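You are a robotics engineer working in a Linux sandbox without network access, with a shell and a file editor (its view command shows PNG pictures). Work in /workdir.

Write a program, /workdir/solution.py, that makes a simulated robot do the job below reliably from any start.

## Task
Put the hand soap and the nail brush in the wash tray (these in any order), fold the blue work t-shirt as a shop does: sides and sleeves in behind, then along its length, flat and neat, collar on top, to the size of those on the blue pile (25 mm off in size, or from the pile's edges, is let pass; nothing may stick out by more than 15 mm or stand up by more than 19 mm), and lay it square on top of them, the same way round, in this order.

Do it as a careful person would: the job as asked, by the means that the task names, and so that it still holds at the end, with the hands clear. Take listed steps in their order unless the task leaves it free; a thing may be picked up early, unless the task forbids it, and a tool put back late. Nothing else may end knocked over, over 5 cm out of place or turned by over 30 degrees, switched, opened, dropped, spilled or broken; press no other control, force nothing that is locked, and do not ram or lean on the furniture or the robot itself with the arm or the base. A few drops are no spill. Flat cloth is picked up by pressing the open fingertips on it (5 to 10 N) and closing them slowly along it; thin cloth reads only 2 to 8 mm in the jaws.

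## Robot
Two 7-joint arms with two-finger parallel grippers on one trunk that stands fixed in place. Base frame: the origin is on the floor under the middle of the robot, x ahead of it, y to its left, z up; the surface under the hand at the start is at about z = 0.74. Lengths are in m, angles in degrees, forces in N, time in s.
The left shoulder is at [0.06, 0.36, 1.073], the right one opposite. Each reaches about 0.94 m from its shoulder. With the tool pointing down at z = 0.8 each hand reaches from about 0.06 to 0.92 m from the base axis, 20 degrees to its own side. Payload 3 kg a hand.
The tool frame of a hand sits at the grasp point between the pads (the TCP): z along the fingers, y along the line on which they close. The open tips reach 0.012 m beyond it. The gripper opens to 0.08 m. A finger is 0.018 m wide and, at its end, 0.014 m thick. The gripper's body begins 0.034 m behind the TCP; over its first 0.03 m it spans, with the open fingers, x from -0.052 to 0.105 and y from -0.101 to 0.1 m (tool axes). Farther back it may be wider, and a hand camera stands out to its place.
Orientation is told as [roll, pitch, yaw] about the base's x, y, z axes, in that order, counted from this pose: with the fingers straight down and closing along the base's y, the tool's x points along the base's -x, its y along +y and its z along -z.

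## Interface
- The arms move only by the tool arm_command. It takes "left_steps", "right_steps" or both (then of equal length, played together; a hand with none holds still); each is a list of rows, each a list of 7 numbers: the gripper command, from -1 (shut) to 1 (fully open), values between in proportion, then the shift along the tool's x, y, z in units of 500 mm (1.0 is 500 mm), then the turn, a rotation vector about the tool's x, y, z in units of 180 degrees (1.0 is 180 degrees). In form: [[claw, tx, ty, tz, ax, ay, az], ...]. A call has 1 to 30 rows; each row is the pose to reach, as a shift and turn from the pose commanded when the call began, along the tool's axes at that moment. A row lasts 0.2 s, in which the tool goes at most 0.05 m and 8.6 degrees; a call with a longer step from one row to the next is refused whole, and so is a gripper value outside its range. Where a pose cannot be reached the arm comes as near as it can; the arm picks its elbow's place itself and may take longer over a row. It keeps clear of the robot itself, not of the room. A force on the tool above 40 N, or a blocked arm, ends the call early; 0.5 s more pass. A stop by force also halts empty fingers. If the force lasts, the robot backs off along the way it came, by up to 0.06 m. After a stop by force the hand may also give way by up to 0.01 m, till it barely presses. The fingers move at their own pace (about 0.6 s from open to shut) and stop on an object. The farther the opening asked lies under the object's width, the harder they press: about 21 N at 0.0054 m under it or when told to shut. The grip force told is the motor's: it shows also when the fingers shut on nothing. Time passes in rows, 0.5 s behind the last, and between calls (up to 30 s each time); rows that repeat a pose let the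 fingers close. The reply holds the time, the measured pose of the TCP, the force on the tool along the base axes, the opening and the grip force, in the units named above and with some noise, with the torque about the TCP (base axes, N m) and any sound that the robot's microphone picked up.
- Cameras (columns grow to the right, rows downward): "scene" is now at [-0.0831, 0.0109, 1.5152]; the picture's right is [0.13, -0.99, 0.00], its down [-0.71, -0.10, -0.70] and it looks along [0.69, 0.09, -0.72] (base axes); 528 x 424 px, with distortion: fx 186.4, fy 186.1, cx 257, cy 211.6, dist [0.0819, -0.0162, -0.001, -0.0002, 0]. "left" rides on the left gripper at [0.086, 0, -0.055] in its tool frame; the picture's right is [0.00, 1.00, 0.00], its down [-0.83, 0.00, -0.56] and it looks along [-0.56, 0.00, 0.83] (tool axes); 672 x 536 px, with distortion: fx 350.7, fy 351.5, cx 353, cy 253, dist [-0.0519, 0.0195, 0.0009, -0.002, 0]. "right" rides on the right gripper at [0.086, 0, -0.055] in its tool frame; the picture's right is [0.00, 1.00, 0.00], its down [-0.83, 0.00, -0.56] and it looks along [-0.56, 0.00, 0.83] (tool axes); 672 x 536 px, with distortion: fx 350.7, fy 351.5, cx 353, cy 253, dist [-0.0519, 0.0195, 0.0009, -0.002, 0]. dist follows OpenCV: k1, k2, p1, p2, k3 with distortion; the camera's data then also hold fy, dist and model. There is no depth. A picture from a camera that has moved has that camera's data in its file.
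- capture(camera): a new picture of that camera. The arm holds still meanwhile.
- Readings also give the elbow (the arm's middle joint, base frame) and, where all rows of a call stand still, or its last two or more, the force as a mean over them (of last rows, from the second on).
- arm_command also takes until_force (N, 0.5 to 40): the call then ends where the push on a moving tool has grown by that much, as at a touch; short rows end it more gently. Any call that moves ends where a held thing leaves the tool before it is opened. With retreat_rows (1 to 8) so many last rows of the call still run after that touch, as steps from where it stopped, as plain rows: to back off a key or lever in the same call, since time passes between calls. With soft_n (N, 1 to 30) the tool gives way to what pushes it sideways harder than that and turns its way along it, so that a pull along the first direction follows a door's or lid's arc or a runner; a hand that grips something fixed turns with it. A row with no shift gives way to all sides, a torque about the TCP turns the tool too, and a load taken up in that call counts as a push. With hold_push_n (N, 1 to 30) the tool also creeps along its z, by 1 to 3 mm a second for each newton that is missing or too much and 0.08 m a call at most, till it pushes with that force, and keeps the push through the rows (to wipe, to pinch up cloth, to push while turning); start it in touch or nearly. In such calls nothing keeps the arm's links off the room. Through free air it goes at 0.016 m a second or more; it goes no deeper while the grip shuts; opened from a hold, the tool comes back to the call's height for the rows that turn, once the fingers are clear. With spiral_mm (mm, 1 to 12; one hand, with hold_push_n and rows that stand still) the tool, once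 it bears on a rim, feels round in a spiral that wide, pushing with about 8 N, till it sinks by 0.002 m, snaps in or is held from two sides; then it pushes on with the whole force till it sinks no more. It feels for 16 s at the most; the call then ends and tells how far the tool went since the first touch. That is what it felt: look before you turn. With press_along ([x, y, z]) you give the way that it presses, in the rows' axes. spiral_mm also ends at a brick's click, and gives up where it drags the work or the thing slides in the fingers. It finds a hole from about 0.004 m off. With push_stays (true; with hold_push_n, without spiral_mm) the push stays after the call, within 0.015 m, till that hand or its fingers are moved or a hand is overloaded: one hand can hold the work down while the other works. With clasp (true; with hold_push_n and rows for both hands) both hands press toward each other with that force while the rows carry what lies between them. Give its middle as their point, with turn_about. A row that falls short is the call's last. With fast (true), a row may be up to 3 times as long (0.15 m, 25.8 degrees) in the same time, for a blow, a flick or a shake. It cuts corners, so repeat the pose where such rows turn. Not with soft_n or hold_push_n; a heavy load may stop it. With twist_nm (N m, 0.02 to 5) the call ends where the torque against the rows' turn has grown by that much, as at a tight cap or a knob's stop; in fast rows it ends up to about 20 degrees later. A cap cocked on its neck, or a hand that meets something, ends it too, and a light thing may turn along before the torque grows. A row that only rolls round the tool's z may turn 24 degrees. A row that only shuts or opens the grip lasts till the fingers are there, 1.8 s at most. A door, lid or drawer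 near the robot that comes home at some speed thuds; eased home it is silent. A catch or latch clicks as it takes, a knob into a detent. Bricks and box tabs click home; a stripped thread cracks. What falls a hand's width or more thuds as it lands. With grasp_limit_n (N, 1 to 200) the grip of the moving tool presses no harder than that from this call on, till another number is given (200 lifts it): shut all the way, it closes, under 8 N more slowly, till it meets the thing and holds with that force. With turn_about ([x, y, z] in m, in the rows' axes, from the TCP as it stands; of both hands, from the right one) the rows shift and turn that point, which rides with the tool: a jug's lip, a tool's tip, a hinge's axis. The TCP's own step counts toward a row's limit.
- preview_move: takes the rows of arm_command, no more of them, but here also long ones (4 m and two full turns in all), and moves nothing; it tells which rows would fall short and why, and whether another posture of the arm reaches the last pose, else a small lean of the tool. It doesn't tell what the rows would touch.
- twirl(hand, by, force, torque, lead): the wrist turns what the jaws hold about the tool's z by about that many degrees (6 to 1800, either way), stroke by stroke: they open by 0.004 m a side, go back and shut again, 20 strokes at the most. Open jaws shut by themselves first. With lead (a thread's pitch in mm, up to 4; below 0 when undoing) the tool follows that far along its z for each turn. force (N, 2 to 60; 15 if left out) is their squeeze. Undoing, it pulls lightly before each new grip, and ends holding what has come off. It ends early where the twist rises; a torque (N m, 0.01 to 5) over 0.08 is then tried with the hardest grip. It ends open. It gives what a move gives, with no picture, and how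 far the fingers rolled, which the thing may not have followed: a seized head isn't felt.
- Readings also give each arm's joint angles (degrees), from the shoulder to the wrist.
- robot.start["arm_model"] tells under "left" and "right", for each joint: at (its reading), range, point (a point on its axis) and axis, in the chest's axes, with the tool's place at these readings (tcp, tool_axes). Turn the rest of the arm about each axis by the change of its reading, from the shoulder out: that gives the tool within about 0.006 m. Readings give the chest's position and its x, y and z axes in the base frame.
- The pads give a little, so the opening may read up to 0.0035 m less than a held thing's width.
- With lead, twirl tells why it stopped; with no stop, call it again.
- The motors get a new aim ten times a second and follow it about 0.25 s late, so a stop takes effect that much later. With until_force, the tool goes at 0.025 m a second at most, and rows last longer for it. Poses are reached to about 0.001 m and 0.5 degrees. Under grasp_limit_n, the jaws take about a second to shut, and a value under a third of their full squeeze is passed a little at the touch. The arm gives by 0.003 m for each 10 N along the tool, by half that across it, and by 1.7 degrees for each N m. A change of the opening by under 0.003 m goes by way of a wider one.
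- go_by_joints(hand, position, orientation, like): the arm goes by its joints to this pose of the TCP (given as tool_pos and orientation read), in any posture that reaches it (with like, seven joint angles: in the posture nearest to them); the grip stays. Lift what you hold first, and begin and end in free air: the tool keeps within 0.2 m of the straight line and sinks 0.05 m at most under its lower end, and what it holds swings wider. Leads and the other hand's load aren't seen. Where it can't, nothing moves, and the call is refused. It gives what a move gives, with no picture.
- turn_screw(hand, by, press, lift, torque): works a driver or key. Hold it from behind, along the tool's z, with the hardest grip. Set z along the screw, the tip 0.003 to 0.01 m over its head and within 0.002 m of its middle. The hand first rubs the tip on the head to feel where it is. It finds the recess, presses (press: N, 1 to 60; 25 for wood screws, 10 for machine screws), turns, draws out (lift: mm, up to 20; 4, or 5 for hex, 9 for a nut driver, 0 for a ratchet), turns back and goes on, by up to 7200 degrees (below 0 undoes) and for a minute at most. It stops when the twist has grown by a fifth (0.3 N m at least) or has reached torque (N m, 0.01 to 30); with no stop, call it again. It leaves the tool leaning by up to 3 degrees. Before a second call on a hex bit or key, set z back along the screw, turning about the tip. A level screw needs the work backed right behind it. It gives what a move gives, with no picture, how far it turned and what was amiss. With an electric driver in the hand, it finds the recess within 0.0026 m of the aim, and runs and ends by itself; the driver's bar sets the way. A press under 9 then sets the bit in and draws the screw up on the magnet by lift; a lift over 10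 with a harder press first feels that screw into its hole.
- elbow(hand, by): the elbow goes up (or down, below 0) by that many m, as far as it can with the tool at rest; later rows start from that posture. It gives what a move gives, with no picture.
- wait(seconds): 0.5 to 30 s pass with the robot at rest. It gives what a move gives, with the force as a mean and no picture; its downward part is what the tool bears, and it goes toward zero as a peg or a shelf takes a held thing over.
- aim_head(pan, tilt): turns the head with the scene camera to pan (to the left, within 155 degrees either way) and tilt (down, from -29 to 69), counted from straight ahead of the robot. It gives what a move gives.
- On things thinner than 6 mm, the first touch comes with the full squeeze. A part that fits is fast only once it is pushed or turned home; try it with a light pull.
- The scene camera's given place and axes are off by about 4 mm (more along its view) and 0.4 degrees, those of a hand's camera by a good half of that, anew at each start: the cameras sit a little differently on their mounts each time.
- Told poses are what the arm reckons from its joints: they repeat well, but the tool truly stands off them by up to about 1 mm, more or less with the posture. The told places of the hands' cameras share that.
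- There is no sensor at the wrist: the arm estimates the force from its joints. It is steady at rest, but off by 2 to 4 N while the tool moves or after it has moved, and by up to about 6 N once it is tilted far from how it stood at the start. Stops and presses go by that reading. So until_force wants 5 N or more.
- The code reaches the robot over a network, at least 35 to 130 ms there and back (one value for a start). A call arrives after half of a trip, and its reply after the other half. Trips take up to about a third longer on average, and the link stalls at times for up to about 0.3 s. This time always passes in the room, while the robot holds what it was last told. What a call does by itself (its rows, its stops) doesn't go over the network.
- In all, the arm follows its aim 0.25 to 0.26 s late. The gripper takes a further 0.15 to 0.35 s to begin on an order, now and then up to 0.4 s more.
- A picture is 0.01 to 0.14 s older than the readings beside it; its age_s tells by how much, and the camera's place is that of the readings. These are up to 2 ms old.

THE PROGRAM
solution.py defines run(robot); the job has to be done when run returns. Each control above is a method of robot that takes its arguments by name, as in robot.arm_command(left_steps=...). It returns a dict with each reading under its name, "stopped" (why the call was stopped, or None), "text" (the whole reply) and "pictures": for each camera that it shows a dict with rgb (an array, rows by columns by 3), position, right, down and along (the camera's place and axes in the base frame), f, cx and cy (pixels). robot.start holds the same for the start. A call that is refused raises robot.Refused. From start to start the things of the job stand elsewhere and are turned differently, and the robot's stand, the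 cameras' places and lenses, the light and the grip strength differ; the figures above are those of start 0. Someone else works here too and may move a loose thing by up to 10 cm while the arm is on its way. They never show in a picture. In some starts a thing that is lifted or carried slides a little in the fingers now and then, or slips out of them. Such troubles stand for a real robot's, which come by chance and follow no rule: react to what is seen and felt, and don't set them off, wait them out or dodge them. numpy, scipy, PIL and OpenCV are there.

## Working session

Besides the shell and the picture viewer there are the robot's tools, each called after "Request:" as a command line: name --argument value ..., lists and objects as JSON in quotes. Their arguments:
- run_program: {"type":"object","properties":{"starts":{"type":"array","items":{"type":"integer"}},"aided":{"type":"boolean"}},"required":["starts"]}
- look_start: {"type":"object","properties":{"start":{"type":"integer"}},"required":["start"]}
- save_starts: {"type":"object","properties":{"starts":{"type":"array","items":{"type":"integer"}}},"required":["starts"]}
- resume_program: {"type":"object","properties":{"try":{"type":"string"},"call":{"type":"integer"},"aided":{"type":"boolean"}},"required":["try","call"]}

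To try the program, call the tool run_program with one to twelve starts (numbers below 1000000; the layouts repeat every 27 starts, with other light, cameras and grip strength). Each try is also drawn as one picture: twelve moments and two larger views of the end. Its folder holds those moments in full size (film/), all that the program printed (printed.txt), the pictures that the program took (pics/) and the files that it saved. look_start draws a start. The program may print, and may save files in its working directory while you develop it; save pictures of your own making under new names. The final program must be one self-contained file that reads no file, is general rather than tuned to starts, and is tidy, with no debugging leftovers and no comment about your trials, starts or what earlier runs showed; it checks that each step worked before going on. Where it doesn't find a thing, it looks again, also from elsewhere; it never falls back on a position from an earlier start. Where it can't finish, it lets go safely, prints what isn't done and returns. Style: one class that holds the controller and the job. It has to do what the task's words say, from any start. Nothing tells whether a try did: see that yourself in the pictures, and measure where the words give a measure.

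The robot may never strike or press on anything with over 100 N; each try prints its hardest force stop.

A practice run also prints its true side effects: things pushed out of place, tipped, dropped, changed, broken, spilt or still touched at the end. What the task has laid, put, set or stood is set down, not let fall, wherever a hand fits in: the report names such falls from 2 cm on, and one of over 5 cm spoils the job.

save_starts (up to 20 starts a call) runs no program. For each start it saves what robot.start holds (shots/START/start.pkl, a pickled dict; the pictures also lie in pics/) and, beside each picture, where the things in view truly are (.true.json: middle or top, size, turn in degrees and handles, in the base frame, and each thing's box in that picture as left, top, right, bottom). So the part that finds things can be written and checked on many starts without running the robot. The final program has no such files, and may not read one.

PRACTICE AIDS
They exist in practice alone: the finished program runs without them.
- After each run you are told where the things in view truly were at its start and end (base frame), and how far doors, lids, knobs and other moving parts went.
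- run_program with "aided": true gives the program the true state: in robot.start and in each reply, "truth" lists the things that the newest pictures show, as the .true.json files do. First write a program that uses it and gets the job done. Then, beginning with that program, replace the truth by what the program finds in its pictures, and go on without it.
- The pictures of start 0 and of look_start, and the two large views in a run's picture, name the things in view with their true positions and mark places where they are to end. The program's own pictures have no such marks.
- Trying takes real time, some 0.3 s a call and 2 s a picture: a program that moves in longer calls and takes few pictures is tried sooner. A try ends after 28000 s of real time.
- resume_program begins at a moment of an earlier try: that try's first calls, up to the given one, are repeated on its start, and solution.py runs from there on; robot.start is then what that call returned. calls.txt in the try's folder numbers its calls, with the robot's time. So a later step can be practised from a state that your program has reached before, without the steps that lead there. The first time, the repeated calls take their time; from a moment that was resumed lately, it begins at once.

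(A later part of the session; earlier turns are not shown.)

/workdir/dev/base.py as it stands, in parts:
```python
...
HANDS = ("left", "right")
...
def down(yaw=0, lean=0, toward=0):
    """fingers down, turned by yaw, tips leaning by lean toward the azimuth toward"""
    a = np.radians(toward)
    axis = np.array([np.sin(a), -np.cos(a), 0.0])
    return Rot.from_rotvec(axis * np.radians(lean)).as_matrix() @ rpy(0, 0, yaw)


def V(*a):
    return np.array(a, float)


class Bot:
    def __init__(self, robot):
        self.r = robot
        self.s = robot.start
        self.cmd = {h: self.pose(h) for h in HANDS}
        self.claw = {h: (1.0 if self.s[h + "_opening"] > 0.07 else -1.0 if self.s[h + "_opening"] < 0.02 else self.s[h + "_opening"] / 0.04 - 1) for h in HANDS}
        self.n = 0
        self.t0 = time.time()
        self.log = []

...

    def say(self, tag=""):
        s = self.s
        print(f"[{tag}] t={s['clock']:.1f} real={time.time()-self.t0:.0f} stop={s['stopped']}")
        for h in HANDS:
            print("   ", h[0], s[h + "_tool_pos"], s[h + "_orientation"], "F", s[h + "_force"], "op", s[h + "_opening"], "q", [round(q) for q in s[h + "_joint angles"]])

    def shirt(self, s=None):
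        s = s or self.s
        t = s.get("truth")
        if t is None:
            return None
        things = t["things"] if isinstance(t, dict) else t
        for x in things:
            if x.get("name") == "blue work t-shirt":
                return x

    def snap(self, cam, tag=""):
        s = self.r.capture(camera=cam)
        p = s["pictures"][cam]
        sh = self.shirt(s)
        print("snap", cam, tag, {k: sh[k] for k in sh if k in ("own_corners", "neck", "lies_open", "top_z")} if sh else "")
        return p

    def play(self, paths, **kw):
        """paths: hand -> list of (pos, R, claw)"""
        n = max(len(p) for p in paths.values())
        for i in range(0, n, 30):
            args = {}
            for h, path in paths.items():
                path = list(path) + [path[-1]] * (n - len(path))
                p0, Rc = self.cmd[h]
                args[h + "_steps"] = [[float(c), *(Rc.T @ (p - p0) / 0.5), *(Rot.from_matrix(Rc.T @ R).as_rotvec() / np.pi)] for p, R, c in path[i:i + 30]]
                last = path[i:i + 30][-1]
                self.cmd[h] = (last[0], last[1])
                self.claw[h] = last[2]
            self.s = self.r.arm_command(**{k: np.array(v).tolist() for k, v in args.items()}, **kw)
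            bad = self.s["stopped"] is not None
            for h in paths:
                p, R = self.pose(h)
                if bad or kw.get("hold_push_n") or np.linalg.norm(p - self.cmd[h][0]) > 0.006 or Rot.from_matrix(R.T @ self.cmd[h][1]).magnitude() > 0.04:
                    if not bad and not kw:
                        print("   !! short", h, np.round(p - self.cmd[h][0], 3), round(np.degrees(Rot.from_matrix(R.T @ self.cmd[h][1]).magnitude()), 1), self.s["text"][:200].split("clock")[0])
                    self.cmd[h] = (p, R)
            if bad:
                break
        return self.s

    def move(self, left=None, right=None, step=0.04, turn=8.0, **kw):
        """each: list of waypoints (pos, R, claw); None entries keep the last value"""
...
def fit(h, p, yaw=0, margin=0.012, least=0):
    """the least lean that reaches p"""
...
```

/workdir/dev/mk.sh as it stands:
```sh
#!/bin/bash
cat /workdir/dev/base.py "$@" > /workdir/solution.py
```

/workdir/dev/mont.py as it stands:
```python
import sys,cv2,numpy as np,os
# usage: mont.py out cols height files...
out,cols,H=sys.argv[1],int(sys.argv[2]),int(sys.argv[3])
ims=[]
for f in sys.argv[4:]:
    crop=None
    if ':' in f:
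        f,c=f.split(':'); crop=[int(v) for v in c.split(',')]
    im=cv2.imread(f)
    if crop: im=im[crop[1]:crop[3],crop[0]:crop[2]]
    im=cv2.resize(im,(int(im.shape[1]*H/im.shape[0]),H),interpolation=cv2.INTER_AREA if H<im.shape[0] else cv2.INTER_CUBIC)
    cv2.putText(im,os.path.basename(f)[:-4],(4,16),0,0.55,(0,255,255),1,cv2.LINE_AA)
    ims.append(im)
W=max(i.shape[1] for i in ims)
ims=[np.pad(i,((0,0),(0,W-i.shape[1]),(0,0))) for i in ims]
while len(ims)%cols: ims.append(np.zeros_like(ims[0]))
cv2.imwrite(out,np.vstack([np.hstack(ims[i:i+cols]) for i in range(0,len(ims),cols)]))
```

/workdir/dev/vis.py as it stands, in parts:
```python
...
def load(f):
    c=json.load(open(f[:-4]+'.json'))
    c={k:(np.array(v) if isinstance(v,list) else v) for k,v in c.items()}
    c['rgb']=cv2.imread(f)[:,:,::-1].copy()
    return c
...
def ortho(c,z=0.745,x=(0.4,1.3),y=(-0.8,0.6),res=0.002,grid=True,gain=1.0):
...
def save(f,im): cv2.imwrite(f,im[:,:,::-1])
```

Request:
run_program --starts '[0,6,8,9,11,17]' --aided true

```text
start 0: the program ran to its end; ended at 83 s after 26 calls; force stops 1, the hardest at 40 N; side effects: none; picture: runs/007_start0/film.png
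truly, at the start (base frame, m): hand soap middle [0.604, -0.107, 0.752], turned -89.0 degrees; wash tray top [0.695, 0.33, 0.744], turned -90.0 degrees; nail brush middle [0.621, -0.206, 0.753], turned -115.0 degrees; blue work t-shirt middle [0.768, -0.025, 0.764], its own corners (two of the hem, then the upper outer ends) [[0.737, 0.151, 0.75], [0.764, 0.064, 0.741], [0.823, 0.102, 0.741], [0.798, 0.022, 0.784]], the middle of its top edge [0.762, 0.011, 0.776], 22% lying open; wash tray middle [0.695, 0.33, 0.751], turned -90.0 degrees; folded blue t-shirt middle [0.803, -0.542, 0.769], turned -97.0 degrees; folded blue t-shirt middle [0.807, -0.555, 0.749], turned -99.0 degrees
truly, at the end (base frame, m): wash tray top [0.684, 0.329, 0.744], turned -89.0 degrees; blue work t-shirt middle [0.623, 0.04, 0.687], its own corners (two of the hem, then the upper outer ends) [[0.782, 0.363, 0.745], [0.514, 0.375, 0.566], [0.512, -0.095, 0.424], [0.898, -0.158, 0.741]], the middle of its top edge [0.531, -0.099, 0.738], 51% lying open
[cleared] t=41.1 real=71 stop=stopped in row 15 (left hand): the force on the tool passed its limit at 40 N (the readings are from after the stop); the commanded pose is now the measured one
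    l [0.6955, 0.3966, 0.7806] [-0.3, -0.1, 0.0] F [-0.1, -0.6, 4.7] op 0.0398 q [-6, 40, 3, 106, -3, 34, -2]
    r [0.5498, -0.5001, 1.05] [0.0, -0.2, 0.2] F [0.5, -1.3, 0.5] op 0.0595 q [-7, -5, -9, 128, -1, 57, -16]
[pinched right] t=57.4 real=508 stop=None
    l [0.6998, 0.3299, 0.9194] [0.3, 0.3, 0.1] F [1.2, 1.2, 0.6] op 0.0394 q [-1, 26, 4, 106, -3, 49, 4]
    r [0.8143, 0.0085, 0.7649] [-0.1, -15.3, 27.3] F [0.4, -1.7, 5.3] op 0.0088 q [23, 77, 6, 43, -7, 45, 1]
[0.755 0.15  0.748]
[pinched left] t=69.3 real=734 stop=None
    l [0.7635, 0.1334, 0.7578] [-0.2, -0.1, 0.0] F [-0.9, -2.1, 7.0] op 0.0037 q [14, 59, 5, 74, -5, 47, 20]
    r [0.7488, -0.1999, 0.9172] [0.0, 0.0, -0.2] F [-0.7, -0.4, -0.5] op 0.0051 q [12, 37, 1, 88, -1, 55, 14]
[up] t=72.7 real=790 stop=None
    l [0.5524, 0.3576, 1.2991] [0.2, -19.8, -0.2] F [0.1, -3.0, -1.4] op 0.0037 q [1, -23, 0, 115, 0, 68, 0]
    r [0.5513, -0.1585, 1.4122] [0.1, -29.7, -0.1] F [0.6, 2.7, -2.4] op 0.0051 q [19, -15, 6, 94, -11, 74, 26]
snap scene  {'top_z': 1.424, 'own_corners': [[0.56, 0.359, 1.287], [0.532, 0.312, 0.843], [0.472, -0.07, 0.741], [0.554, -0.159, 1.397]], 'lies_open': 0.11, 'neck': [0.551, -0.083, 1.061]}
snap scene  {'top_z': 1.032, 'own_corners': [[0.463, 0.361, 0.885], [0.465, 0.311, 0.452], [0.417, -0.075, 0.347], [0.456, -0.165, 0.998]], 'lies_open': 0.1, 'neck': [0.463, -0.113, 0.667]}
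[laid] t=78.7 real=857 stop=None
    l [0.7882, 0.3609, 0.7607] [0.3, 0.4, 0.0] F [0.4, -2.2, 0.2] op 0.0037 q [0, 57, 0, 78, 0, 46, 0]
    r [0.9037, -0.1641, 0.7668] [7.9, -30.2, -2.4] F [-0.4, 1.0, 1.3] op 0.0051 q [13, 78, -1, 49, 1, 22, 13]
snap left  {'top_z': 0.776, 'own_corners': [[0.782, 0.363, 0.745], [0.514, 0.375, 0.566], [0.512, -0.095, 0.424], [0.898, -0.158, 0.741]], 'lies_open': 0.51, 'neck': [0.531, -0.099, 0.738]}
snap right  {'top_z': 0.776, 'own_corners': [[0.782, 0.363, 0.745], [0.514, 0.375, 0.566], [0.512, -0.095, 0.424], [0.898, -0.158, 0.741]], 'lies_open': 0.51, 'neck': [0.531, -0.099, 0.738]}
snap scene  {'top_z': 0.776, 'own_corners': [[0.782, 0.363, 0.745], [0.514, 0.375, 0.566], [0.512, -0.095, 0.424], [0.898, -0.158, 0.741]], 'lies_open': 0.51, 'neck': [0.531, -0.099, 0.738]}
real 883.2887344360352

start 6: the program ran to its end; ended at 83 s after 26 calls; force stops 0; side effects: wash tray was pushed out of place; wash soap was dropped, not set down; hand soap was let fall 10 cm into its place; picture: runs/007_start6/film.png
truly, at the start (base frame, m): hand soap middle [0.608, -0.086, 0.752], turned -81.0 degrees; wash tray top [0.695, 0.33, 0.744], turned -90.0 degrees; nail brush middle [0.61, -0.217, 0.753], turned -84.0 degrees; blue work t-shirt middle [0.768, -0.025, 0.764], its own corners (two of the hem, then the upper outer ends) [[0.737, 0.15, 0.75], [0.764, 0.064, 0.741], [0.823, 0.102, 0.741], [0.798, 0.021, 0.784]], the middle of its top edge [0.762, 0.011, 0.776], 22% lying open; wash tray middle [0.695, 0.33, 0.751], turned -90.0 degrees; folded blue t-shirt middle [0.85, -0.462, 0.769], turned -94.0 degrees
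truly, at the end (base frame, m): wash tray top [0.686, 0.55, 0.744], turned -90.0 degrees; nail brush middle [0.649, 0.551, 0.757], turned -90.0 degrees; blue work t-shirt middle [0.642, 0.066, 0.699], its own corners (two of the hem, then the upper outer ends) [[0.884, 0.363, 0.753], [0.526, 0.407, 0.634], [0.513, -0.02, 0.441], [0.888, -0.169, 0.76]], the middle of its top edge [0.544, -0.212, 0.744], 60% lying open
   !! short left [-0.001 -0.006  0.   ] 0.2 
[cleared] t=43.4 real=129 stop=None
    l [0.6959, 0.6175, 0.9112] [0.1, 0.1, -0.2] F [-0.3, 0.4, -2.5] op 0.0396 q [-24, 34, 3, 94, -2, 52, -21]
    r [0.5508, -0.4991, 1.0501] [0.3, 0.1, -0.1] F [1.3, -1.0, 0.3] op 0.0604 q [-4, -5, -12, 128, -1, 58, -15]
[pinched right] t=55.2 real=405 stop=None
    l [0.7004, 0.3306, 0.9207] [0.2, 0.2, -0.3] F [-0.7, 0.8, -1.4] op 0.0396 q [-4, 26, 8, 106, -5, 49, 6]
    r [0.8149, 0.0063, 0.7678] [0.0, -15.0, 26.8] F [0.1, -2.4, 4.5] op 0.0044 q [25, 77, 2, 43, -3, 45, 0]
[0.742 0.149 0.75 ]
[pinched left] t=67.6 real=692 stop=None
    l [0.7512, 0.1318, 0.7569] [-0.2, -0.2, -0.3] F [-1.0, -1.7, 6.0] op 0.008 q [13, 57, 7, 78, -8, 45, 22]
    r [0.7497, -0.2001, 0.9186] [0.3, 0.0, 0.1] F [1.7, -0.6, 1.1] op 0.0044 q [15, 37, -3, 87, 2, 55, 12]
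[up] t=71.1 real=752 stop=None
    l [0.549, 0.358, 1.2977] [0.5, -19.8, 0.1] F [0.4, -2.8, -3.0] op 0.0036 q [-3, -24, 2, 116, 1, 68, 0]
    r [0.549, -0.1598, 1.4135] [0.3, -30.0, -0.2] F [2.4, 2.0, -1.4] op 0.0044 q [23, -16, 3, 95, -12, 74, 26]
snap scene  {'top_z': 1.424, 'own_corners': [[0.56, 0.358, 1.299], [0.503, 0.331, 0.865], [0.443, -0.059, 0.747], [0.551, -0.161, 1.399]], 'lies_open': 0.12, 'neck': [0.571, -0.127, 1.057]}
snap scene  {'top_z': 0.961, 'own_corners': [[0.47, 0.36, 0.894], [0.429, 0.376, 0.464], [0.409, -0.005, 0.296], [0.456, -0.18, 0.924]], 'lies_open': 0.1, 'neck': [0.455, -0.173, 0.59]}
[laid] t=77.3 real=833 stop=None
    l [0.8576, 0.3614, 0.7634] [0.2, -3.8, 0.1] F [-0.9, -2.4, -0.7] op 0.0036 q [-1, 71, 1, 50, -2, 54, 1]
    r [0.9002, -0.1778, 0.7687] [6.1, -25.7, -1.2] F [0.5, 2.3, 2.6] op 0.0048 q [14, 77, -3, 48, 5, 29, 10]
snap left  {'top_z': 0.77, 'own_corners': [[0.884, 0.363, 0.753], [0.526, 0.407, 0.634], [0.513, -0.02, 0.441], [0.888, -0.169, 0.76]], 'lies_open': 0.6, 'neck': [0.544, -0.212, 0.744]}
snap right  {'top_z': 0.77, 'own_corners': [[0.884, 0.363, 0.753], [0.526, 0.407, 0.634], [0.513, -0.02, 0.441], [0.888, -0.169, 0.76]], 'lies_open': 0.6, 'neck': [0.544, -0.212, 0.744]}
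snap scene  {'top_z': 0.77, 'own_corners': [[0.884, 0.363, 0.753], [0.526, 0.407, 0.634], [0.513, -0.02, 0.441], [0.888, -0.169, 0.76]], 'lies_open': 0.6, 'neck': [0.544, -0.212, 0.744]}
real 866.1344249248505

start 8: the program ran to its end; ended at 75 s after 24 calls; force stops 1, the hardest at 40 N; side effects: none; picture: runs/007_start8/film.png
truly, at the start (base frame, m): hand soap middle [0.609, -0.075, 0.752], turned -69.0 degrees; wash tray top [0.695, 0.33, 0.744], turned -90.0 degrees; nail brush middle [0.633, -0.225, 0.753], turned -119.0 degrees; blue work t-shirt middle [0.768, -0.025, 0.764], its own corners (two of the hem, then the upper outer ends) [[0.737, 0.15, 0.75], [0.764, 0.064, 0.741], [0.823, 0.102, 0.741], [0.798, 0.021, 0.784]], the middle of its top edge [0.762, 0.011, 0.776], 22% lying open; wash tray middle [0.695, 0.33, 0.751], turned -90.0 degrees; folded blue t-shirt middle [0.776, -0.525, 0.769], turned -78.0 degrees; folded blue t-shirt middle [0.781, -0.526, 0.749], turned -81.0 degrees
truly, at the end (base frame, m): wash tray top [0.68, 0.329, 0.744], turned -89.0 degrees; blue work t-shirt middle [0.677, 0.055, 0.754], its own corners (two of the hem, then the upper outer ends) [[0.807, 0.37, 0.764], [0.651, 0.345, 0.771], [0.643, -0.063, 0.741], [0.905, -0.143, 0.748]], the middle of its top edge [0.557, -0.129, 0.746], 48% lying open
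[cleared] t=39.2 real=126 stop=stopped in row 16 (left hand): the force on the tool passed its limit at 40 N (the readings are from after the stop); the commanded pose is now the measured one
    l [0.6968, 0.3964, 0.7798] [-0.3, -0.1, 0.1] F [-0.9, 1.6, 5.5] op 0.0403 q [-8, 41, 4, 106, -5, 34, 0]
    r [0.5499, -0.5001, 1.05] [0.2, -0.2, -0.1] F [-2.3, -0.7, -2.5] op 0.0605 q [-8, -5, -8, 128, -1, 57, -16]
[pinched right] t=50.9 real=366 stop=None
    l [0.6996, 0.3296, 0.919] [-0.1, 0.0, 0.1] F [-0.1, 1.8, 1.2] op 0.0403 q [-3, 26, 6, 106, -4, 48, 5]
    r [0.8159, 0.0076, 0.7669] [0.0, -15.2, 27.0] F [-1.0, 1.6, 4.0] op 0.0036 q [23, 78, 6, 42, -7, 46, 1]
[0.738 0.148 0.751]
[pinched left] t=59.5 real=604 stop=None
    l [0.7465, 0.1328, 0.7581] [-0.3, -0.3, 0.0] F [0.8, 1.1, 7.1] op 0.0036 q [13, 56, 6, 80, -7, 44, 22]
    r [0.7491, -0.2001, 0.9184] [0.3, -0.1, 0.1] F [-2.8, 0.6, -0.6] op 0.0036 q [12, 37, 2, 88, -1, 55, 14]
[up] t=62.9 real=658 stop=None
    l [0.5532, 0.3561, 1.2975] [0.4, -19.4, 0.0] F [0.1, 1.1, 1.2] op 0.0034 q [-1, -23, 1, 115, 0, 68, 0]
    r [0.55, -0.1601, 1.4122] [0.2, -29.9, -0.3] F [1.2, 5.1, -1.8] op 0.0036 q [18, -16, 7, 95, -11, 74, 26]
snap scene  {'top_z': 1.416, 'own_corners': [[0.569, 0.357, 1.296], [0.528, 0.365, 0.866], [0.512, -0.046, 0.732], [0.551, -0.16, 1.393]], 'lies_open': 0.12, 'neck': [0.529, -0.154, 1.033]}
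snap left  {'top_z': 0.805, 'own_corners': [[0.807, 0.37, 0.764], [0.651, 0.345, 0.771], [0.643, -0.063, 0.741], [0.905, -0.143, 0.748]], 'lies_open': 0.48, 'neck': [0.557, -0.129, 0.746]}
snap right  {'top_z': 0.805, 'own_corners': [[0.807, 0.37, 0.764], [0.651, 0.345, 0.771], [0.643, -0.063, 0.741], [0.905, -0.143, 0.748]], 'lies_open': 0.48, 'neck': [0.557, -0.129, 0.746]}
snap scene  {'top_z': 0.805, 'own_corners': [[0.807, 0.37, 0.764], [0.651, 0.345, 0.771], [0.643, -0.063, 0.741], [0.905, -0.143, 0.748]], 'lies_open': 0.48, 'neck': [0.557, -0.129, 0.746]}
real 785.7104787826538

start 9: the program ran to its end; ended at 72 s after 26 calls; force stops 1, the hardest at 40 N; side effects: none; picture: runs/007_start9/film.png
truly, at the start (base frame, m): hand soap middle [0.613, -0.108, 0.752], turned -87.0 degrees; wash tray top [0.695, 0.33, 0.744], turned -90.0 degrees; nail brush middle [0.612, -0.259, 0.753], turned -103.0 degrees; blue work t-shirt middle [0.768, -0.025, 0.764], its own corners (two of the hem, then the upper outer ends) [[0.737, 0.15, 0.75], [0.764, 0.064, 0.741], [0.823, 0.102, 0.741], [0.798, 0.021, 0.784]], the middle of its top edge [0.762, 0.011, 0.776], 22% lying open; wash tray middle [0.695, 0.33, 0.751], turned -90.0 degrees; folded blue t-shirt middle [0.835, -0.532, 0.769], turned -82.0 degrees; folded blue t-shirt middle [0.839, -0.531, 0.749], turned -84.0 degrees
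truly, at the end (base frame, m): hand soap middle [0.692, 0.328, 0.756], turned -72.0 degrees; wash tray top [0.687, 0.334, 0.744], turned -88.0 degrees; nail brush middle [0.636, 0.331, 0.757], turned -73.0 degrees; blue work t-shirt middle [0.736, -0.004, 0.748], its own corners (two of the hem, then the upper outer ends) [[0.737, 0.367, 0.753], [0.536, 0.129, 0.579], [0.672, -0.142, 0.75], [0.903, -0.153, 0.774]], the middle of its top edge [0.915, -0.113, 0.773], 48% lying open
[cleared] t=40.3 real=124 stop=stopped in row 15 (left hand): the force on the tool passed its limit at 40 N (the readings are from after the stop); the commanded pose is now the measured one
    l [0.6962, 0.3971, 0.7798] [-0.2, -0.1, 0.0] F [1.8, -0.4, 3.1] op 0.0403 q [-8, 40, 4, 106, -5, 34, 0]
    r [0.5501, -0.5, 1.05] [-0.1, 0.0, 0.1] F [2.7, 0.4, 0.4] op 0.0605 q [-7, -5, -9, 128, -1, 57, -15]
[pinched right] t=49.4 real=347 stop=None
    l [0.7004, 0.33, 0.9189] [0.0, 0.0, 0.0] F [0.4, 1.5, -0.7] op 0.0403 q [-3, 26, 6, 106, -4, 48, 5]
    r [0.8138, 0.0074, 0.7674] [-0.5, -15.0, 27.3] F [0.4, -1.4, 4.4] op 0.0053 q [24, 77, 5, 44, -7, 45, 1]
[0.771 0.137 0.748]
[pinched left] t=56.7 real=582 stop=None
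    l [0.7801, 0.1211, 0.7551] [-0.3, 0.4, 0.2] F [-0.3, 0.2, 6.6] op 0.0027 q [14, 64, 6, 65, -7, 52, 21]
    r [0.7489, -0.2014, 0.9154] [0.3, 0.2, 0.1] F [2.6, -1.5, -2.4] op 0.0048 q [12, 37, 1, 88, 0, 55, 13]
[up] t=60.1 real=647 stop=None
    l [0.5476, 0.3566, 1.2967] [0.2, -20.1, -0.2] F [1.6, -0.1, 0.0] op 0.0027 q [-1, -24, 1, 116, 0, 68, 0]
    r [0.5511, -0.1631, 1.4113] [0.5, -29.6, -0.2] F [3.3, 0.9, -3.2] op 0.0048 q [18, -16, 6, 95, -10, 74, 25]
snap scene  {'top_z': 1.426, 'own_corners': [[0.547, 0.357, 1.287], [0.532, 0.205, 0.873], [0.578, -0.14, 1.09], [0.554, -0.163, 1.4]], 'lies_open': 0.13, 'neck': [0.542, -0.146, 1.407]}
snap scene  {'top_z': 1.088, 'own_corners': [[0.455, 0.36, 0.886], [0.446, 0.182, 0.494], [0.464, -0.142, 0.734], [0.457, -0.151, 1.054]], 'lies_open': 0.13, 'neck': [0.45, -0.133, 1.066]}
[laid] t=67.0 real=753 stop=None
    l [0.7354, 0.3604, 0.7587] [0.2, -0.1, 0.0] F [1.8, -2.2, 4.9] op 0.0027 q [-1, 48, 1, 95, -1, 37, 1]
    r [0.9038, -0.1501, 0.7668] [9.5, -31.6, -3.3] F [3.0, 4.6, 2.6] op 0.005 q [13, 78, 1, 48, -1, 20, 15]
   !! short right [ 0.    -0.003 -0.005] 0.5 
snap left  {'top_z': 0.795, 'own_corners': [[0.737, 0.367, 0.753], [0.536, 0.129, 0.579], [0.672, -0.142, 0.75], [0.903, -0.153, 0.774]], 'lies_open': 0.48, 'neck': [0.915, -0.113, 0.773]}
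snap right  {'top_z': 0.795, 'own_corners': [[0.737, 0.367, 0.753], [0.536, 0.129, 0.579], [0.672, -0.142, 0.75], [0.903, -0.153, 0.774]], 'lies_open': 0.48, 'neck': [0.915, -0.113, 0.773]}
snap scene  {'top_z': 0.795, 'own_corners': [[0.737, 0.367, 0.753], [0.536, 0.129, 0.579], [0.672, -0.142, 0.75], [0.903, -0.153, 0.774]], 'lies_open': 0.48, 'neck': [0.915, -0.113, 0.773]}
real 814.0707626342773

start 11: the program ran to its end; ended at 88 s after 26 calls; force stops 0; side effects: wash tray was pushed out of place; picture: runs/007_start11/film.png
truly, at the start (base frame, m): hand soap middle [0.588, -0.08, 0.752], turned -93.0 degrees; wash tray top [0.695, 0.33, 0.744], turned -90.0 degrees; nail brush middle [0.592, -0.254, 0.753], turned -89.0 degrees; blue work t-shirt middle [0.768, -0.025, 0.764], its own corners (two of the hem, then the upper outer ends) [[0.737, 0.15, 0.75], [0.764, 0.064, 0.741], [0.823, 0.102, 0.741], [0.798, 0.021, 0.784]], the middle of its top edge [0.762, 0.011, 0.776], 22% lying open; wash tray middle [0.695, 0.33, 0.751], turned -90.0 degrees
truly, at the end (base frame, m): hand soap middle [0.726, 0.55, 0.756], turned -93.0 degrees; wash tray top [0.685, 0.55, 0.744], turned -90.0 degrees; nail brush middle [0.649, 0.553, 0.757], turned -89.0 degrees; blue work t-shirt middle [0.618, 0.05, 0.682], its own corners (two of the hem, then the upper outer ends) [[0.808, 0.369, 0.755], [0.514, 0.383, 0.559], [0.505, -0.119, 0.419], [0.9, -0.127, 0.741]], the middle of its top edge [0.534, -0.045, 0.741], 48% lying open
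[cleared] t=46.4 real=66 stop=None
    l [0.6952, 0.6175, 0.9096] [-0.1, 0.0, -0.1] F [0.3, 1.3, 0.5] op 0.0403 q [-23, 34, 1, 94, 0, 52, -22]
    r [0.5508, -0.4994, 1.0503] [0.0, -0.2, 0.1] F [0.8, 0.6, 0.9] op 0.0605 q [-1, -5, -14, 128, -1, 57, -15]
[pinched right] t=60.0 real=413 stop=None
    l [0.7, 0.3304, 0.9202] [-0.1, 0.0, -0.1] F [1.4, 1.0, 0.4] op 0.0403 q [-3, 26, 6, 106, -3, 48, 4]
    r [0.814, 0.0071, 0.7662] [-0.2, -14.9, 27.1] F [-0.9, 0.3, 4.8] op 0.0043 q [26, 77, 1, 43, 0, 45, -1]
[0.752 0.15  0.749]
[pinched left] t=72.1 real=683 stop=None
    l [0.7605, 0.1336, 0.7562] [-0.4, -0.1, -0.2] F [-0.2, -0.7, 6.8] op 0.0086 q [14, 59, 6, 75, -6, 46, 21]
    r [0.7494, -0.2001, 0.9177] [0.2, 0.0, -0.1] F [0.8, 2.0, -0.1] op 0.004 q [17, 37, -5, 87, 4, 55, 11]
[up] t=75.7 real=740 stop=None
    l [0.5492, 0.3564, 1.2996] [0.1, -19.8, 0.1] F [1.1, -2.0, 3.2] op 0.0032 q [0, -23, 1, 116, 0, 68, 0]
    r [0.5485, -0.1613, 1.4132] [0.3, -30.0, -0.1] F [-0.3, 1.7, -0.3] op 0.0043 q [25, -16, 1, 95, -13, 74, 27]
snap scene  {'top_z': 1.423, 'own_corners': [[0.56, 0.356, 1.299], [0.518, 0.32, 0.853], [0.487, -0.098, 0.739], [0.552, -0.162, 1.4]], 'lies_open': 0.11, 'neck': [0.563, -0.079, 1.065]}
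snap scene  {'top_z': 1.032, 'own_corners': [[0.469, 0.359, 0.895], [0.447, 0.347, 0.458], [0.42, -0.122, 0.335], [0.456, -0.132, 1.0]], 'lies_open': 0.1, 'neck': [0.429, -0.065, 0.668]}
[laid] t=82.2 real=826 stop=None
    l [0.7881, 0.3607, 0.7603] [0.5, 0.2, 0.3] F [-0.1, 0.1, 2.4] op 0.0032 q [0, 57, 0, 78, -1, 46, 1]
    r [0.9044, -0.1297, 0.7669] [11.3, -35.5, -3.5] F [-2.5, 0.1, 1.0] op 0.0043 q [17, 80, -3, 47, 6, 16, 12]
snap left  {'top_z': 0.766, 'own_corners': [[0.808, 0.369, 0.755], [0.514, 0.383, 0.559], [0.505, -0.119, 0.419], [0.9, -0.127, 0.741]], 'lies_open': 0.48, 'neck': [0.534, -0.045, 0.741]}
snap right  {'top_z': 0.766, 'own_corners': [[0.808, 0.369, 0.755], [0.514, 0.383, 0.559], [0.505, -0.119, 0.419], [0.9, -0.127, 0.741]], 'lies_open': 0.48, 'neck': [0.534, -0.045, 0.741]}
snap scene  {'top_z': 0.766, 'own_corners': [[0.808, 0.369, 0.755], [0.514, 0.383, 0.559], [0.505, -0.119, 0.419], [0.9, -0.127, 0.741]], 'lies_open': 0.48, 'neck': [0.534, -0.045, 0.741]}
real 856.5172171592712

start 17: the program ran to its end; ended at 65 s after 21 calls; force stops 1, the hardest at 40 N; side effects: none; picture: runs/007_start17/film.png
truly, at the start (base frame, m): hand soap middle [0.587, -0.104, 0.752], turned -91.0 degrees; wash tray top [0.695, 0.33, 0.744], turned -90.0 degrees; nail brush middle [0.609, -0.202, 0.753], turned -60.0 degrees; blue work t-shirt middle [0.768, -0.025, 0.764], its own corners (two of the hem, then the upper outer ends) [[0.737, 0.15, 0.75], [0.764, 0.064, 0.741], [0.823, 0.102, 0.741], [0.798, 0.021, 0.784]], the middle of its top edge [0.762, 0.011, 0.776], 22% lying open; wash tray middle [0.695, 0.33, 0.751], turned -90.0 degrees
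truly, at the end (base frame, m): wash tray top [0.676, 0.335, 0.744], turned -90.0 degrees; nail brush middle [0.615, 0.331, 0.757], turned -90.0 degrees; blue work t-shirt middle [0.778, 0.056, 0.751], its own corners (two of the hem, then the upper outer ends) [[0.666, 0.36, 0.76], [0.928, 0.353, 0.742], [0.798, -0.075, 0.741], [0.495, -0.101, 0.717]], the middle of its top edge [0.845, -0.165, 0.766], 60% lying open
[cleared] t=27.8 real=42 stop=stopped in row 15 (left hand): the force on the tool passed its limit at 40 N (the readings are from after the stop); the commanded pose is now the measured one
    l [0.6955, 0.3968, 0.7799] [-0.5, 0.2, -0.3] F [0.1, -0.7, 3.9] op 0.0405 q [-4, 40, 0, 106, 0, 34, -4]
    r [0.5496, -0.5001, 1.05] [0.1, 0.0, -0.2] F [1.2, -1.0, 1.0] op 0.0799 q [-6, -5, -9, 128, -1, 57, -15]
[pinched right] t=39.3 real=309 stop=None
    l [0.6996, 0.3294, 0.9184] [0.3, 0.2, -0.1] F [-1.0, -0.4, -0.6] op 0.0405 q [2, 26, 1, 106, -1, 48, 3]
    r [0.814, 0.006, 0.769] [0.3, -15.1, 26.6] F [1.0, -2.4, 4.1] op 0.0049 q [23, 76, 5, 44, -6, 45, 1]
[0.743 0.149 0.751]
[pinched left] t=51.4 real=627 stop=None
    l [0.752, 0.1315, 0.7573] [0.0, -0.2, 0.1] F [-0.5, -1.8, 6.7] op 0.0038 q [16, 57, 3, 78, -3, 45, 20]
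    r [0.7503, -0.1994, 0.9202] [-0.1, -0.3, 0.2] F [0.9, -2.8, 0.1] op 0.0047 q [13, 37, 0, 87, -1, 55, 13]
[up] t=54.8 real=681 stop=None
    l [0.5527, 0.3597, 1.298] [0.3, -19.5, -0.1] F [0.3, -1.9, -0.2] op 0.0034 q [3, -23, -2, 115, -2, 68, 1]
    r [0.5501, -0.1574, 1.414] [-0.3, -29.8, 0.3] F [0.4, -1.4, 0.0] op 0.0049 q [19, -15, 6, 94, -11, 74, 26]
snap scene  {'top_z': 1.425, 'own_corners': [[0.565, 0.361, 1.292], [0.541, 0.338, 0.857], [0.481, -0.053, 0.733], [0.551, -0.158, 1.399]], 'lies_open': 0.12, 'neck': [0.542, -0.131, 1.046]}
snap left  {'top_z': 0.808, 'own_corners': [[0.666, 0.36, 0.76], [0.928, 0.353, 0.742], [0.798, -0.075, 0.741], [0.495, -0.101, 0.717]], 'lies_open': 0.6, 'neck': [0.845, -0.165, 0.766]}
snap right  {'top_z': 0.808, 'own_corners': [[0.666, 0.36, 0.76], [0.928, 0.353, 0.742], [0.798, -0.075, 0.741], [0.495, -0.101, 0.717]], 'lies_open': 0.6, 'neck': [0.845, -0.165, 0.766]}
snap scene  {'top_z': 0.808, 'own_corners': [[0.666, 0.36, 0.76], [0.928, 0.353, 0.742], [0.798, -0.075, 0.741], [0.495, -0.101, 0.717]], 'lies_open': 0.6, 'neck': [0.845, -0.165, 0.766]}
real 819.8360650539398
```

```bash
cd /workdir; cat > dev/ov.py <<'EOF'
# ov.py out res x0 x1 y0 y1 z cols files...   top views
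import sys; sys.path.insert(0,'/workdir/dev')
from vis import *
out=sys.argv[1]; res,x0,x1,y0,y1,z=map(float,sys.argv[2:8]); cols=int(sys.argv[8])
ims=[]
for f in sys.argv[9:]:
    c=load(f); g=150/np.percentile(c['rgb'].max(2),75)
    im=ortho(c,z,(x0,x1),(y0,y1),res,gain=g*1.35)
    cv2.putText(im,f.replace('runs/','').replace('/pics','')[:-4],(30,14),0,0.45,(0,0,0),1,cv2.LINE_AA); ims.append(im)
while len(ims)%cols: ims.append(np.zeros_like(ims[0]))
save(out,np.vstack([np.hstack(ims[i:i+cols]) for i in range(0,len(ims),cols)]))
EOF
python3 dev/ov.py tmp/m.png 0.0015 0.45 1.05 -0.4 0.5 0.745 3 $(for s in 0 6 8 9 11 17; do ls runs/007_start$s/pics/*right.png | tail -1; done); python3 dev/mont.py tmp/m2.png 3 400 $(for s in 0 6 8 9 11 17; do ls runs/007_start$s/pics/*scene.png | sed -n 2p | sed 's/$/:110,0,400,300/'; done); cat runs/007_start0/calls.txt | sed -n 11,20p
```

```text
11 44.9 s arm_command
12 47.0 s arm_command
13 57.4 s arm_command
14 59.6 s arm_command
15 59.7 s capture
16 61.3 s arm_command
17 69.3 s arm_command
18 72.7 s arm_command
19 72.8 s capture
20 75.2 s arm_command
```

View /workdir/tmp/m.png

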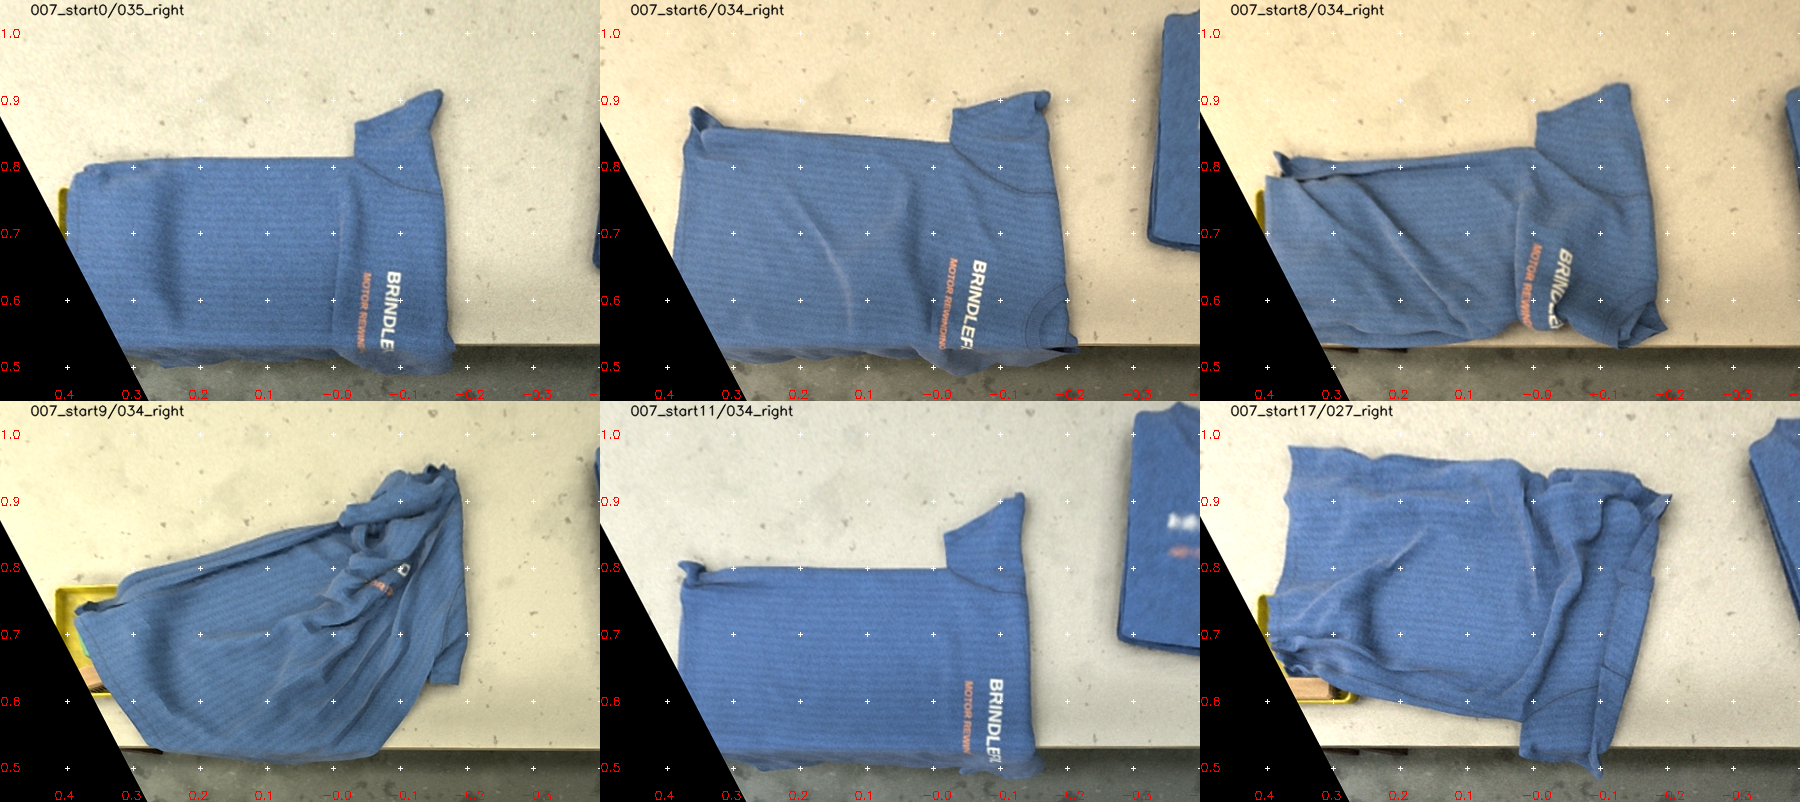

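View /workdir/tmp/m2.png

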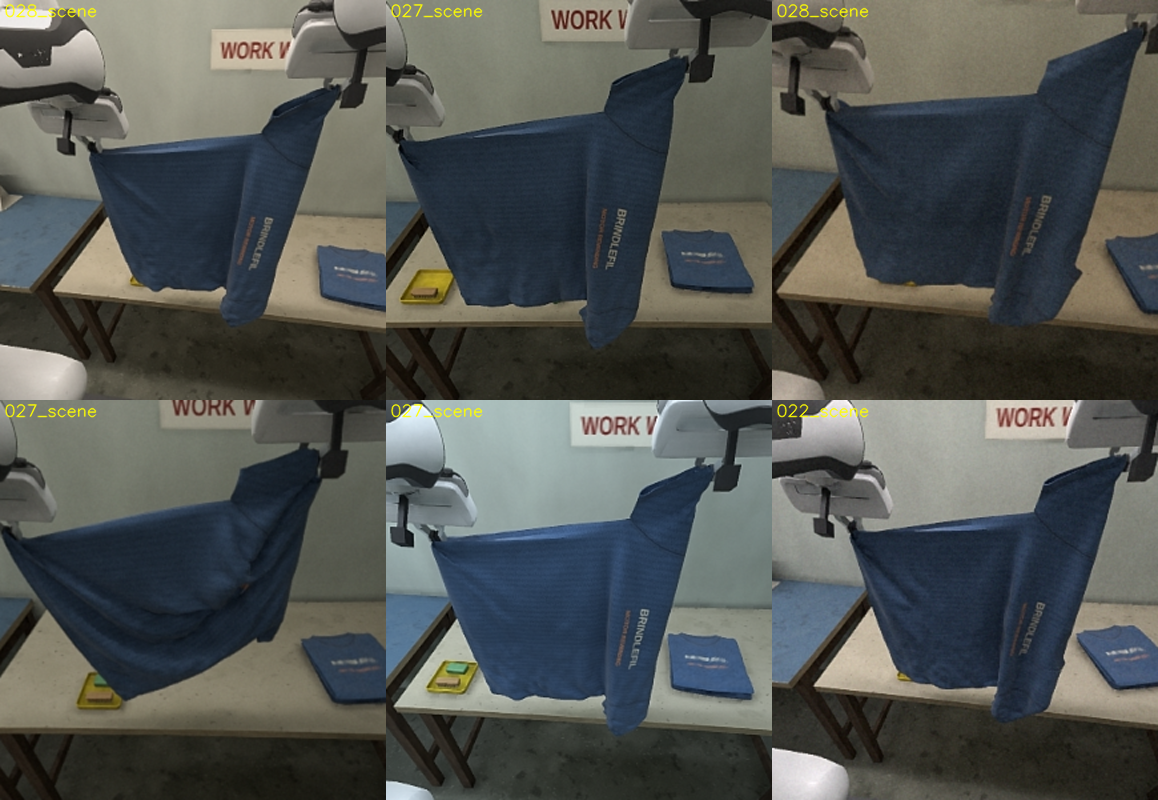

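```bash
cd /workdir; python3 - <<'EOF'
s=open('dev/base.py').read()
a=s.index('    def say('); b=s.index('    def shirt(')
s=s[:a]+'''    def note(self, *a):
        with open("log.txt", "a") as f:
            print(*a, file=f)

    def say(self, tag=""):
        s = self.s
        self.note(f"[{tag}] t={s['clock']:.1f} real={time.time()-self.t0:.0f} stop={str(s['stopped'])[:60]}")
        for h in HANDS:
            self.note("   ", h[0], s[h + "_tool_pos"], s[h + "_orientation"], "F", s[h + "_force"], "op", s[h + "_opening"])

'''+s[b:]
s=s.replace('''print("snap", cam, tag, {k: sh[k] for k in sh if k in ("own_corners", "neck", "lies_open", "top_z")} if sh else "")''','''if sh and tag:
            self.note("snap", cam, tag, {k: sh[k] for k in sh if k in ("own_corners", "neck", "top_z", "corners")})''')
s=s.replace('print("   !! short"','self.note("   !! short"')
s=s.replace('''        self.s = robot.start
''','''        self.s = robot.start
        if "clock" not in self.s:
            self.s = robot.wait(seconds=0.5)
''')
open('dev/base.py','w').write(s)
EOF
cat > dev/e4.py <<'EOF'

def drag(b, d, end, yl=0.36, span=0.535, shift=0.0):
    yr = yl - np.sqrt(span ** 2 - d ** 2)
    b.move(left=(V(0.46, yl - shift, 0.98), down(0)), right=(V(0.46, yr - shift, 0.98 + d), down(0)), step=0.05)
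    b.snap("scene")
    L, R = [], []
    for s, a, u in ((0.25, 70, 0.9), (0.25, 45, 0.7), (0.26, 25, 0.5), (0.29, 10, 0.3), (end - 0.53, 3, 0)):
        e = V(np.cos(np.radians(a)), 0, np.sin(np.radians(a)))
        pl = V(0.53, yl - shift * u, 0.748) + s * e; pr = V(0.53, yr - shift * u, 0.748) + (s + d) * e
        L.append((pl, fit("left", pl, 0))); R.append((pr, fit("right", pr, 0)))
    b.move(left=L, right=R, step=0.05)
    b.say("laid")
    pl, pr = b.cmd["left"][0], b.cmd["right"][0]
    b.move(left=[(None, None, 0.0)] * 3 + [(pl + V(0, 0.04, 0.0), None), (pl + V(-0.02, 0.04, 0.1), None), (V(0.55, 0.3, 1.25), down(0), 1)], right=[(None, None, 0.0)] * 3 + [(pr + V(0, -0.04, 0.0), None), (pr + V(-0.02, -0.04, 0.1), None), (V(0.55, -0.1, 1.25), down(0), 1)], step=0.05)
    b.snap("left", "x"); b.snap("right"); b.say("end")


def run(robot):
    b = Bot(robot)
    b.note(time.time())
    if b.s["clock"] > 74: drag(b, -0.06, 0.895)
    else: drag(b, 0.02, 0.87, shift=0.16)
EOF
dev/mk.sh dev/e4.py; sed -n 17,20p runs/007_start11/calls.txt runs/007_start6/calls.txt;  sed -n 17,20p runs/007_start6/calls.txt
```

```text
17 72.1 s arm_command
18 75.7 s arm_command
19 75.8 s capture
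20 78.3 s arm_command
17 67.6 s arm_command
18 71.1 s arm_command
19 71.2 s capture
20 73.9 s arm_command
```

Request:
resume_program --try "007_start11" --call 18 --aided true

```text
start 11: the program ran to its end; ended at 88 s after 6 calls; force stops 0; side effects: wash tray was pushed out of place; picture: runs/008_start11/film.png
truly, at the start (base frame, m): hand soap middle [0.588, -0.08, 0.752], turned -93.0 degrees; wash tray top [0.695, 0.33, 0.744], turned -90.0 degrees; nail brush middle [0.592, -0.254, 0.753], turned -89.0 degrees; blue work t-shirt middle [0.768, -0.025, 0.764], its own corners (two of the hem, then the upper outer ends) [[0.737, 0.15, 0.75], [0.764, 0.064, 0.741], [0.823, 0.102, 0.741], [0.798, 0.021, 0.784]], the middle of its top edge [0.762, 0.011, 0.776], 22% lying open; wash tray middle [0.695, 0.33, 0.751], turned -90.0 degrees
truly, at the end (base frame, m): hand soap middle [0.726, 0.55, 0.756], turned -93.0 degrees; wash tray top [0.685, 0.55, 0.744], turned -90.0 degrees; nail brush middle [0.649, 0.553, 0.757], turned -89.0 degrees; blue work t-shirt middle [0.638, 0.106, 0.695], its own corners (two of the hem, then the upper outer ends) [[0.91, 0.378, 0.747], [0.541, 0.46, 0.684], [0.521, 0.053, 0.417], [0.851, -0.139, 0.756]], the middle of its top edge [0.528, -0.169, 0.712], 59% lying open
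```

Request:
resume_program --try "007_start6" --call 18 --aided true

```text
start 6: the program ran to its end; ended at 83 s after 6 calls; force stops 0; side effects: wash tray was pushed out of place; wash soap was dropped, not set down; hand soap was let fall 10 cm into its place; picture: runs/009_start6/film.png
truly, at the start (base frame, m): hand soap middle [0.608, -0.086, 0.752], turned -81.0 degrees; wash tray top [0.695, 0.33, 0.744], turned -90.0 degrees; nail brush middle [0.61, -0.217, 0.753], turned -84.0 degrees; blue work t-shirt middle [0.768, -0.025, 0.764], its own corners (two of the hem, then the upper outer ends) [[0.737, 0.15, 0.75], [0.764, 0.064, 0.741], [0.823, 0.102, 0.741], [0.798, 0.021, 0.784]], the middle of its top edge [0.762, 0.011, 0.776], 22% lying open; wash tray middle [0.695, 0.33, 0.751], turned -90.0 degrees; folded blue t-shirt middle [0.85, -0.462, 0.769], turned -94.0 degrees
truly, at the end (base frame, m): wash tray top [0.686, 0.55, 0.744], turned -90.0 degrees; nail brush middle [0.649, 0.551, 0.757], turned -90.0 degrees; blue work t-shirt middle [0.646, 0.058, 0.701], its own corners (two of the hem, then the upper outer ends) [[0.883, 0.362, 0.745], [0.536, 0.393, 0.647], [0.512, -0.019, 0.448], [0.876, -0.178, 0.751]], the middle of its top edge [0.545, -0.227, 0.742], 62% lying open
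```

```bash
cd /workdir; for d in $(ls -d runs/* | tail -2); do ls $d; cat $d/log.txt; done
```

```text
calls.txt
film
film.png
log.txt
pics
printed.txt
solution.py
1798030299.681447
[laid] t=81.9 real=55 stop=None
    l [0.8951, 0.3618, 0.7669] [0.1, -16.0, -0.2] F [-1.3, -2.2, 3.8] op 0.0032
    r [0.836, -0.1727, 0.7658] [0.7, -3.0, -0.2] F [0.1, 4.6, 0.3] op 0.0043
snap left x {'corners': [[0.92, 0.372, 0.742], [0.528, 0.466, 0.706], [0.519, -0.175, 0.633], [0.863, -0.139, 0.757]], 'top_z': 0.769, 'own_corners': [[0.91, 0.378, 0.747], [0.541, 0.46, 0.684], [0.521, 0.053, 0.417], [0.851, -0.139, 0.756]], 'neck': [0.528, -0.169, 0.712]}
[end] t=87.5 real=83 stop=None
    l [0.5522, 0.3004, 1.2484] [0.2, -0.1, 0.0] F [-0.4, -0.2, 0.1] op 0.0799
    r [0.5507, -0.1014, 1.2494] [0.2, 0.0, -0.1] F [0.5, 3.3, 0.6] op 0.0799
calls.txt
film
film.png
log.txt
pics
printed.txt
solution.py
1798030713.6660652
[laid] t=77.5 real=55 stop=None
    l [0.87, 0.3566, 0.7674] [-0.3, -6.7, -0.1] F [-1.2, -2.9, -1.3] op 0.0036
    r [0.8901, -0.1763, 0.7691] [5.0, -21.5, -0.9] F [-0.1, 2.2, 1.1] op 0.0048
snap left x {'corners': [[0.892, -0.184, 0.75], [0.894, 0.361, 0.742], [0.52, 0.398, 0.665], [0.519, -0.232, 0.676]], 'top_z': 0.771, 'own_corners': [[0.883, 0.362, 0.745], [0.536, 0.393, 0.647], [0.512, -0.019, 0.448], [0.876, -0.178, 0.751]], 'neck': [0.545, -0.227, 0.742]}
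[end] t=82.5 real=77 stop=None
    l [0.551, 0.3001, 1.2493] [-0.1, 0.2, -0.1] F [1.0, 0.3, -2.9] op 0.0796
    r [0.5507, -0.1015, 1.2488] [-0.4, -0.1, 0.1] F [0.4, -0.6, 0.8] op 0.0796
```

```bash
cd /workdir; ls runs; python3 dev/ov.py tmp/m.png 0.001 0.45 1.0 -0.35 0.5 0.745 2 $(ls runs/008_start11/pics/*right.png | tail -1) $(ls runs/009_start6/pics/*right.png | tail -1) $(ls runs/008_start11/pics/*left.png | tail -1) $(ls runs/009_start6/pics/*left.png | tail -1)
```

```text
003_start1
004_start0
005_start0
006_start0
006_start1
006_start2
007_start0
007_start11
007_start17
007_start6
007_start8
007_start9
008_start11
009_start6
```

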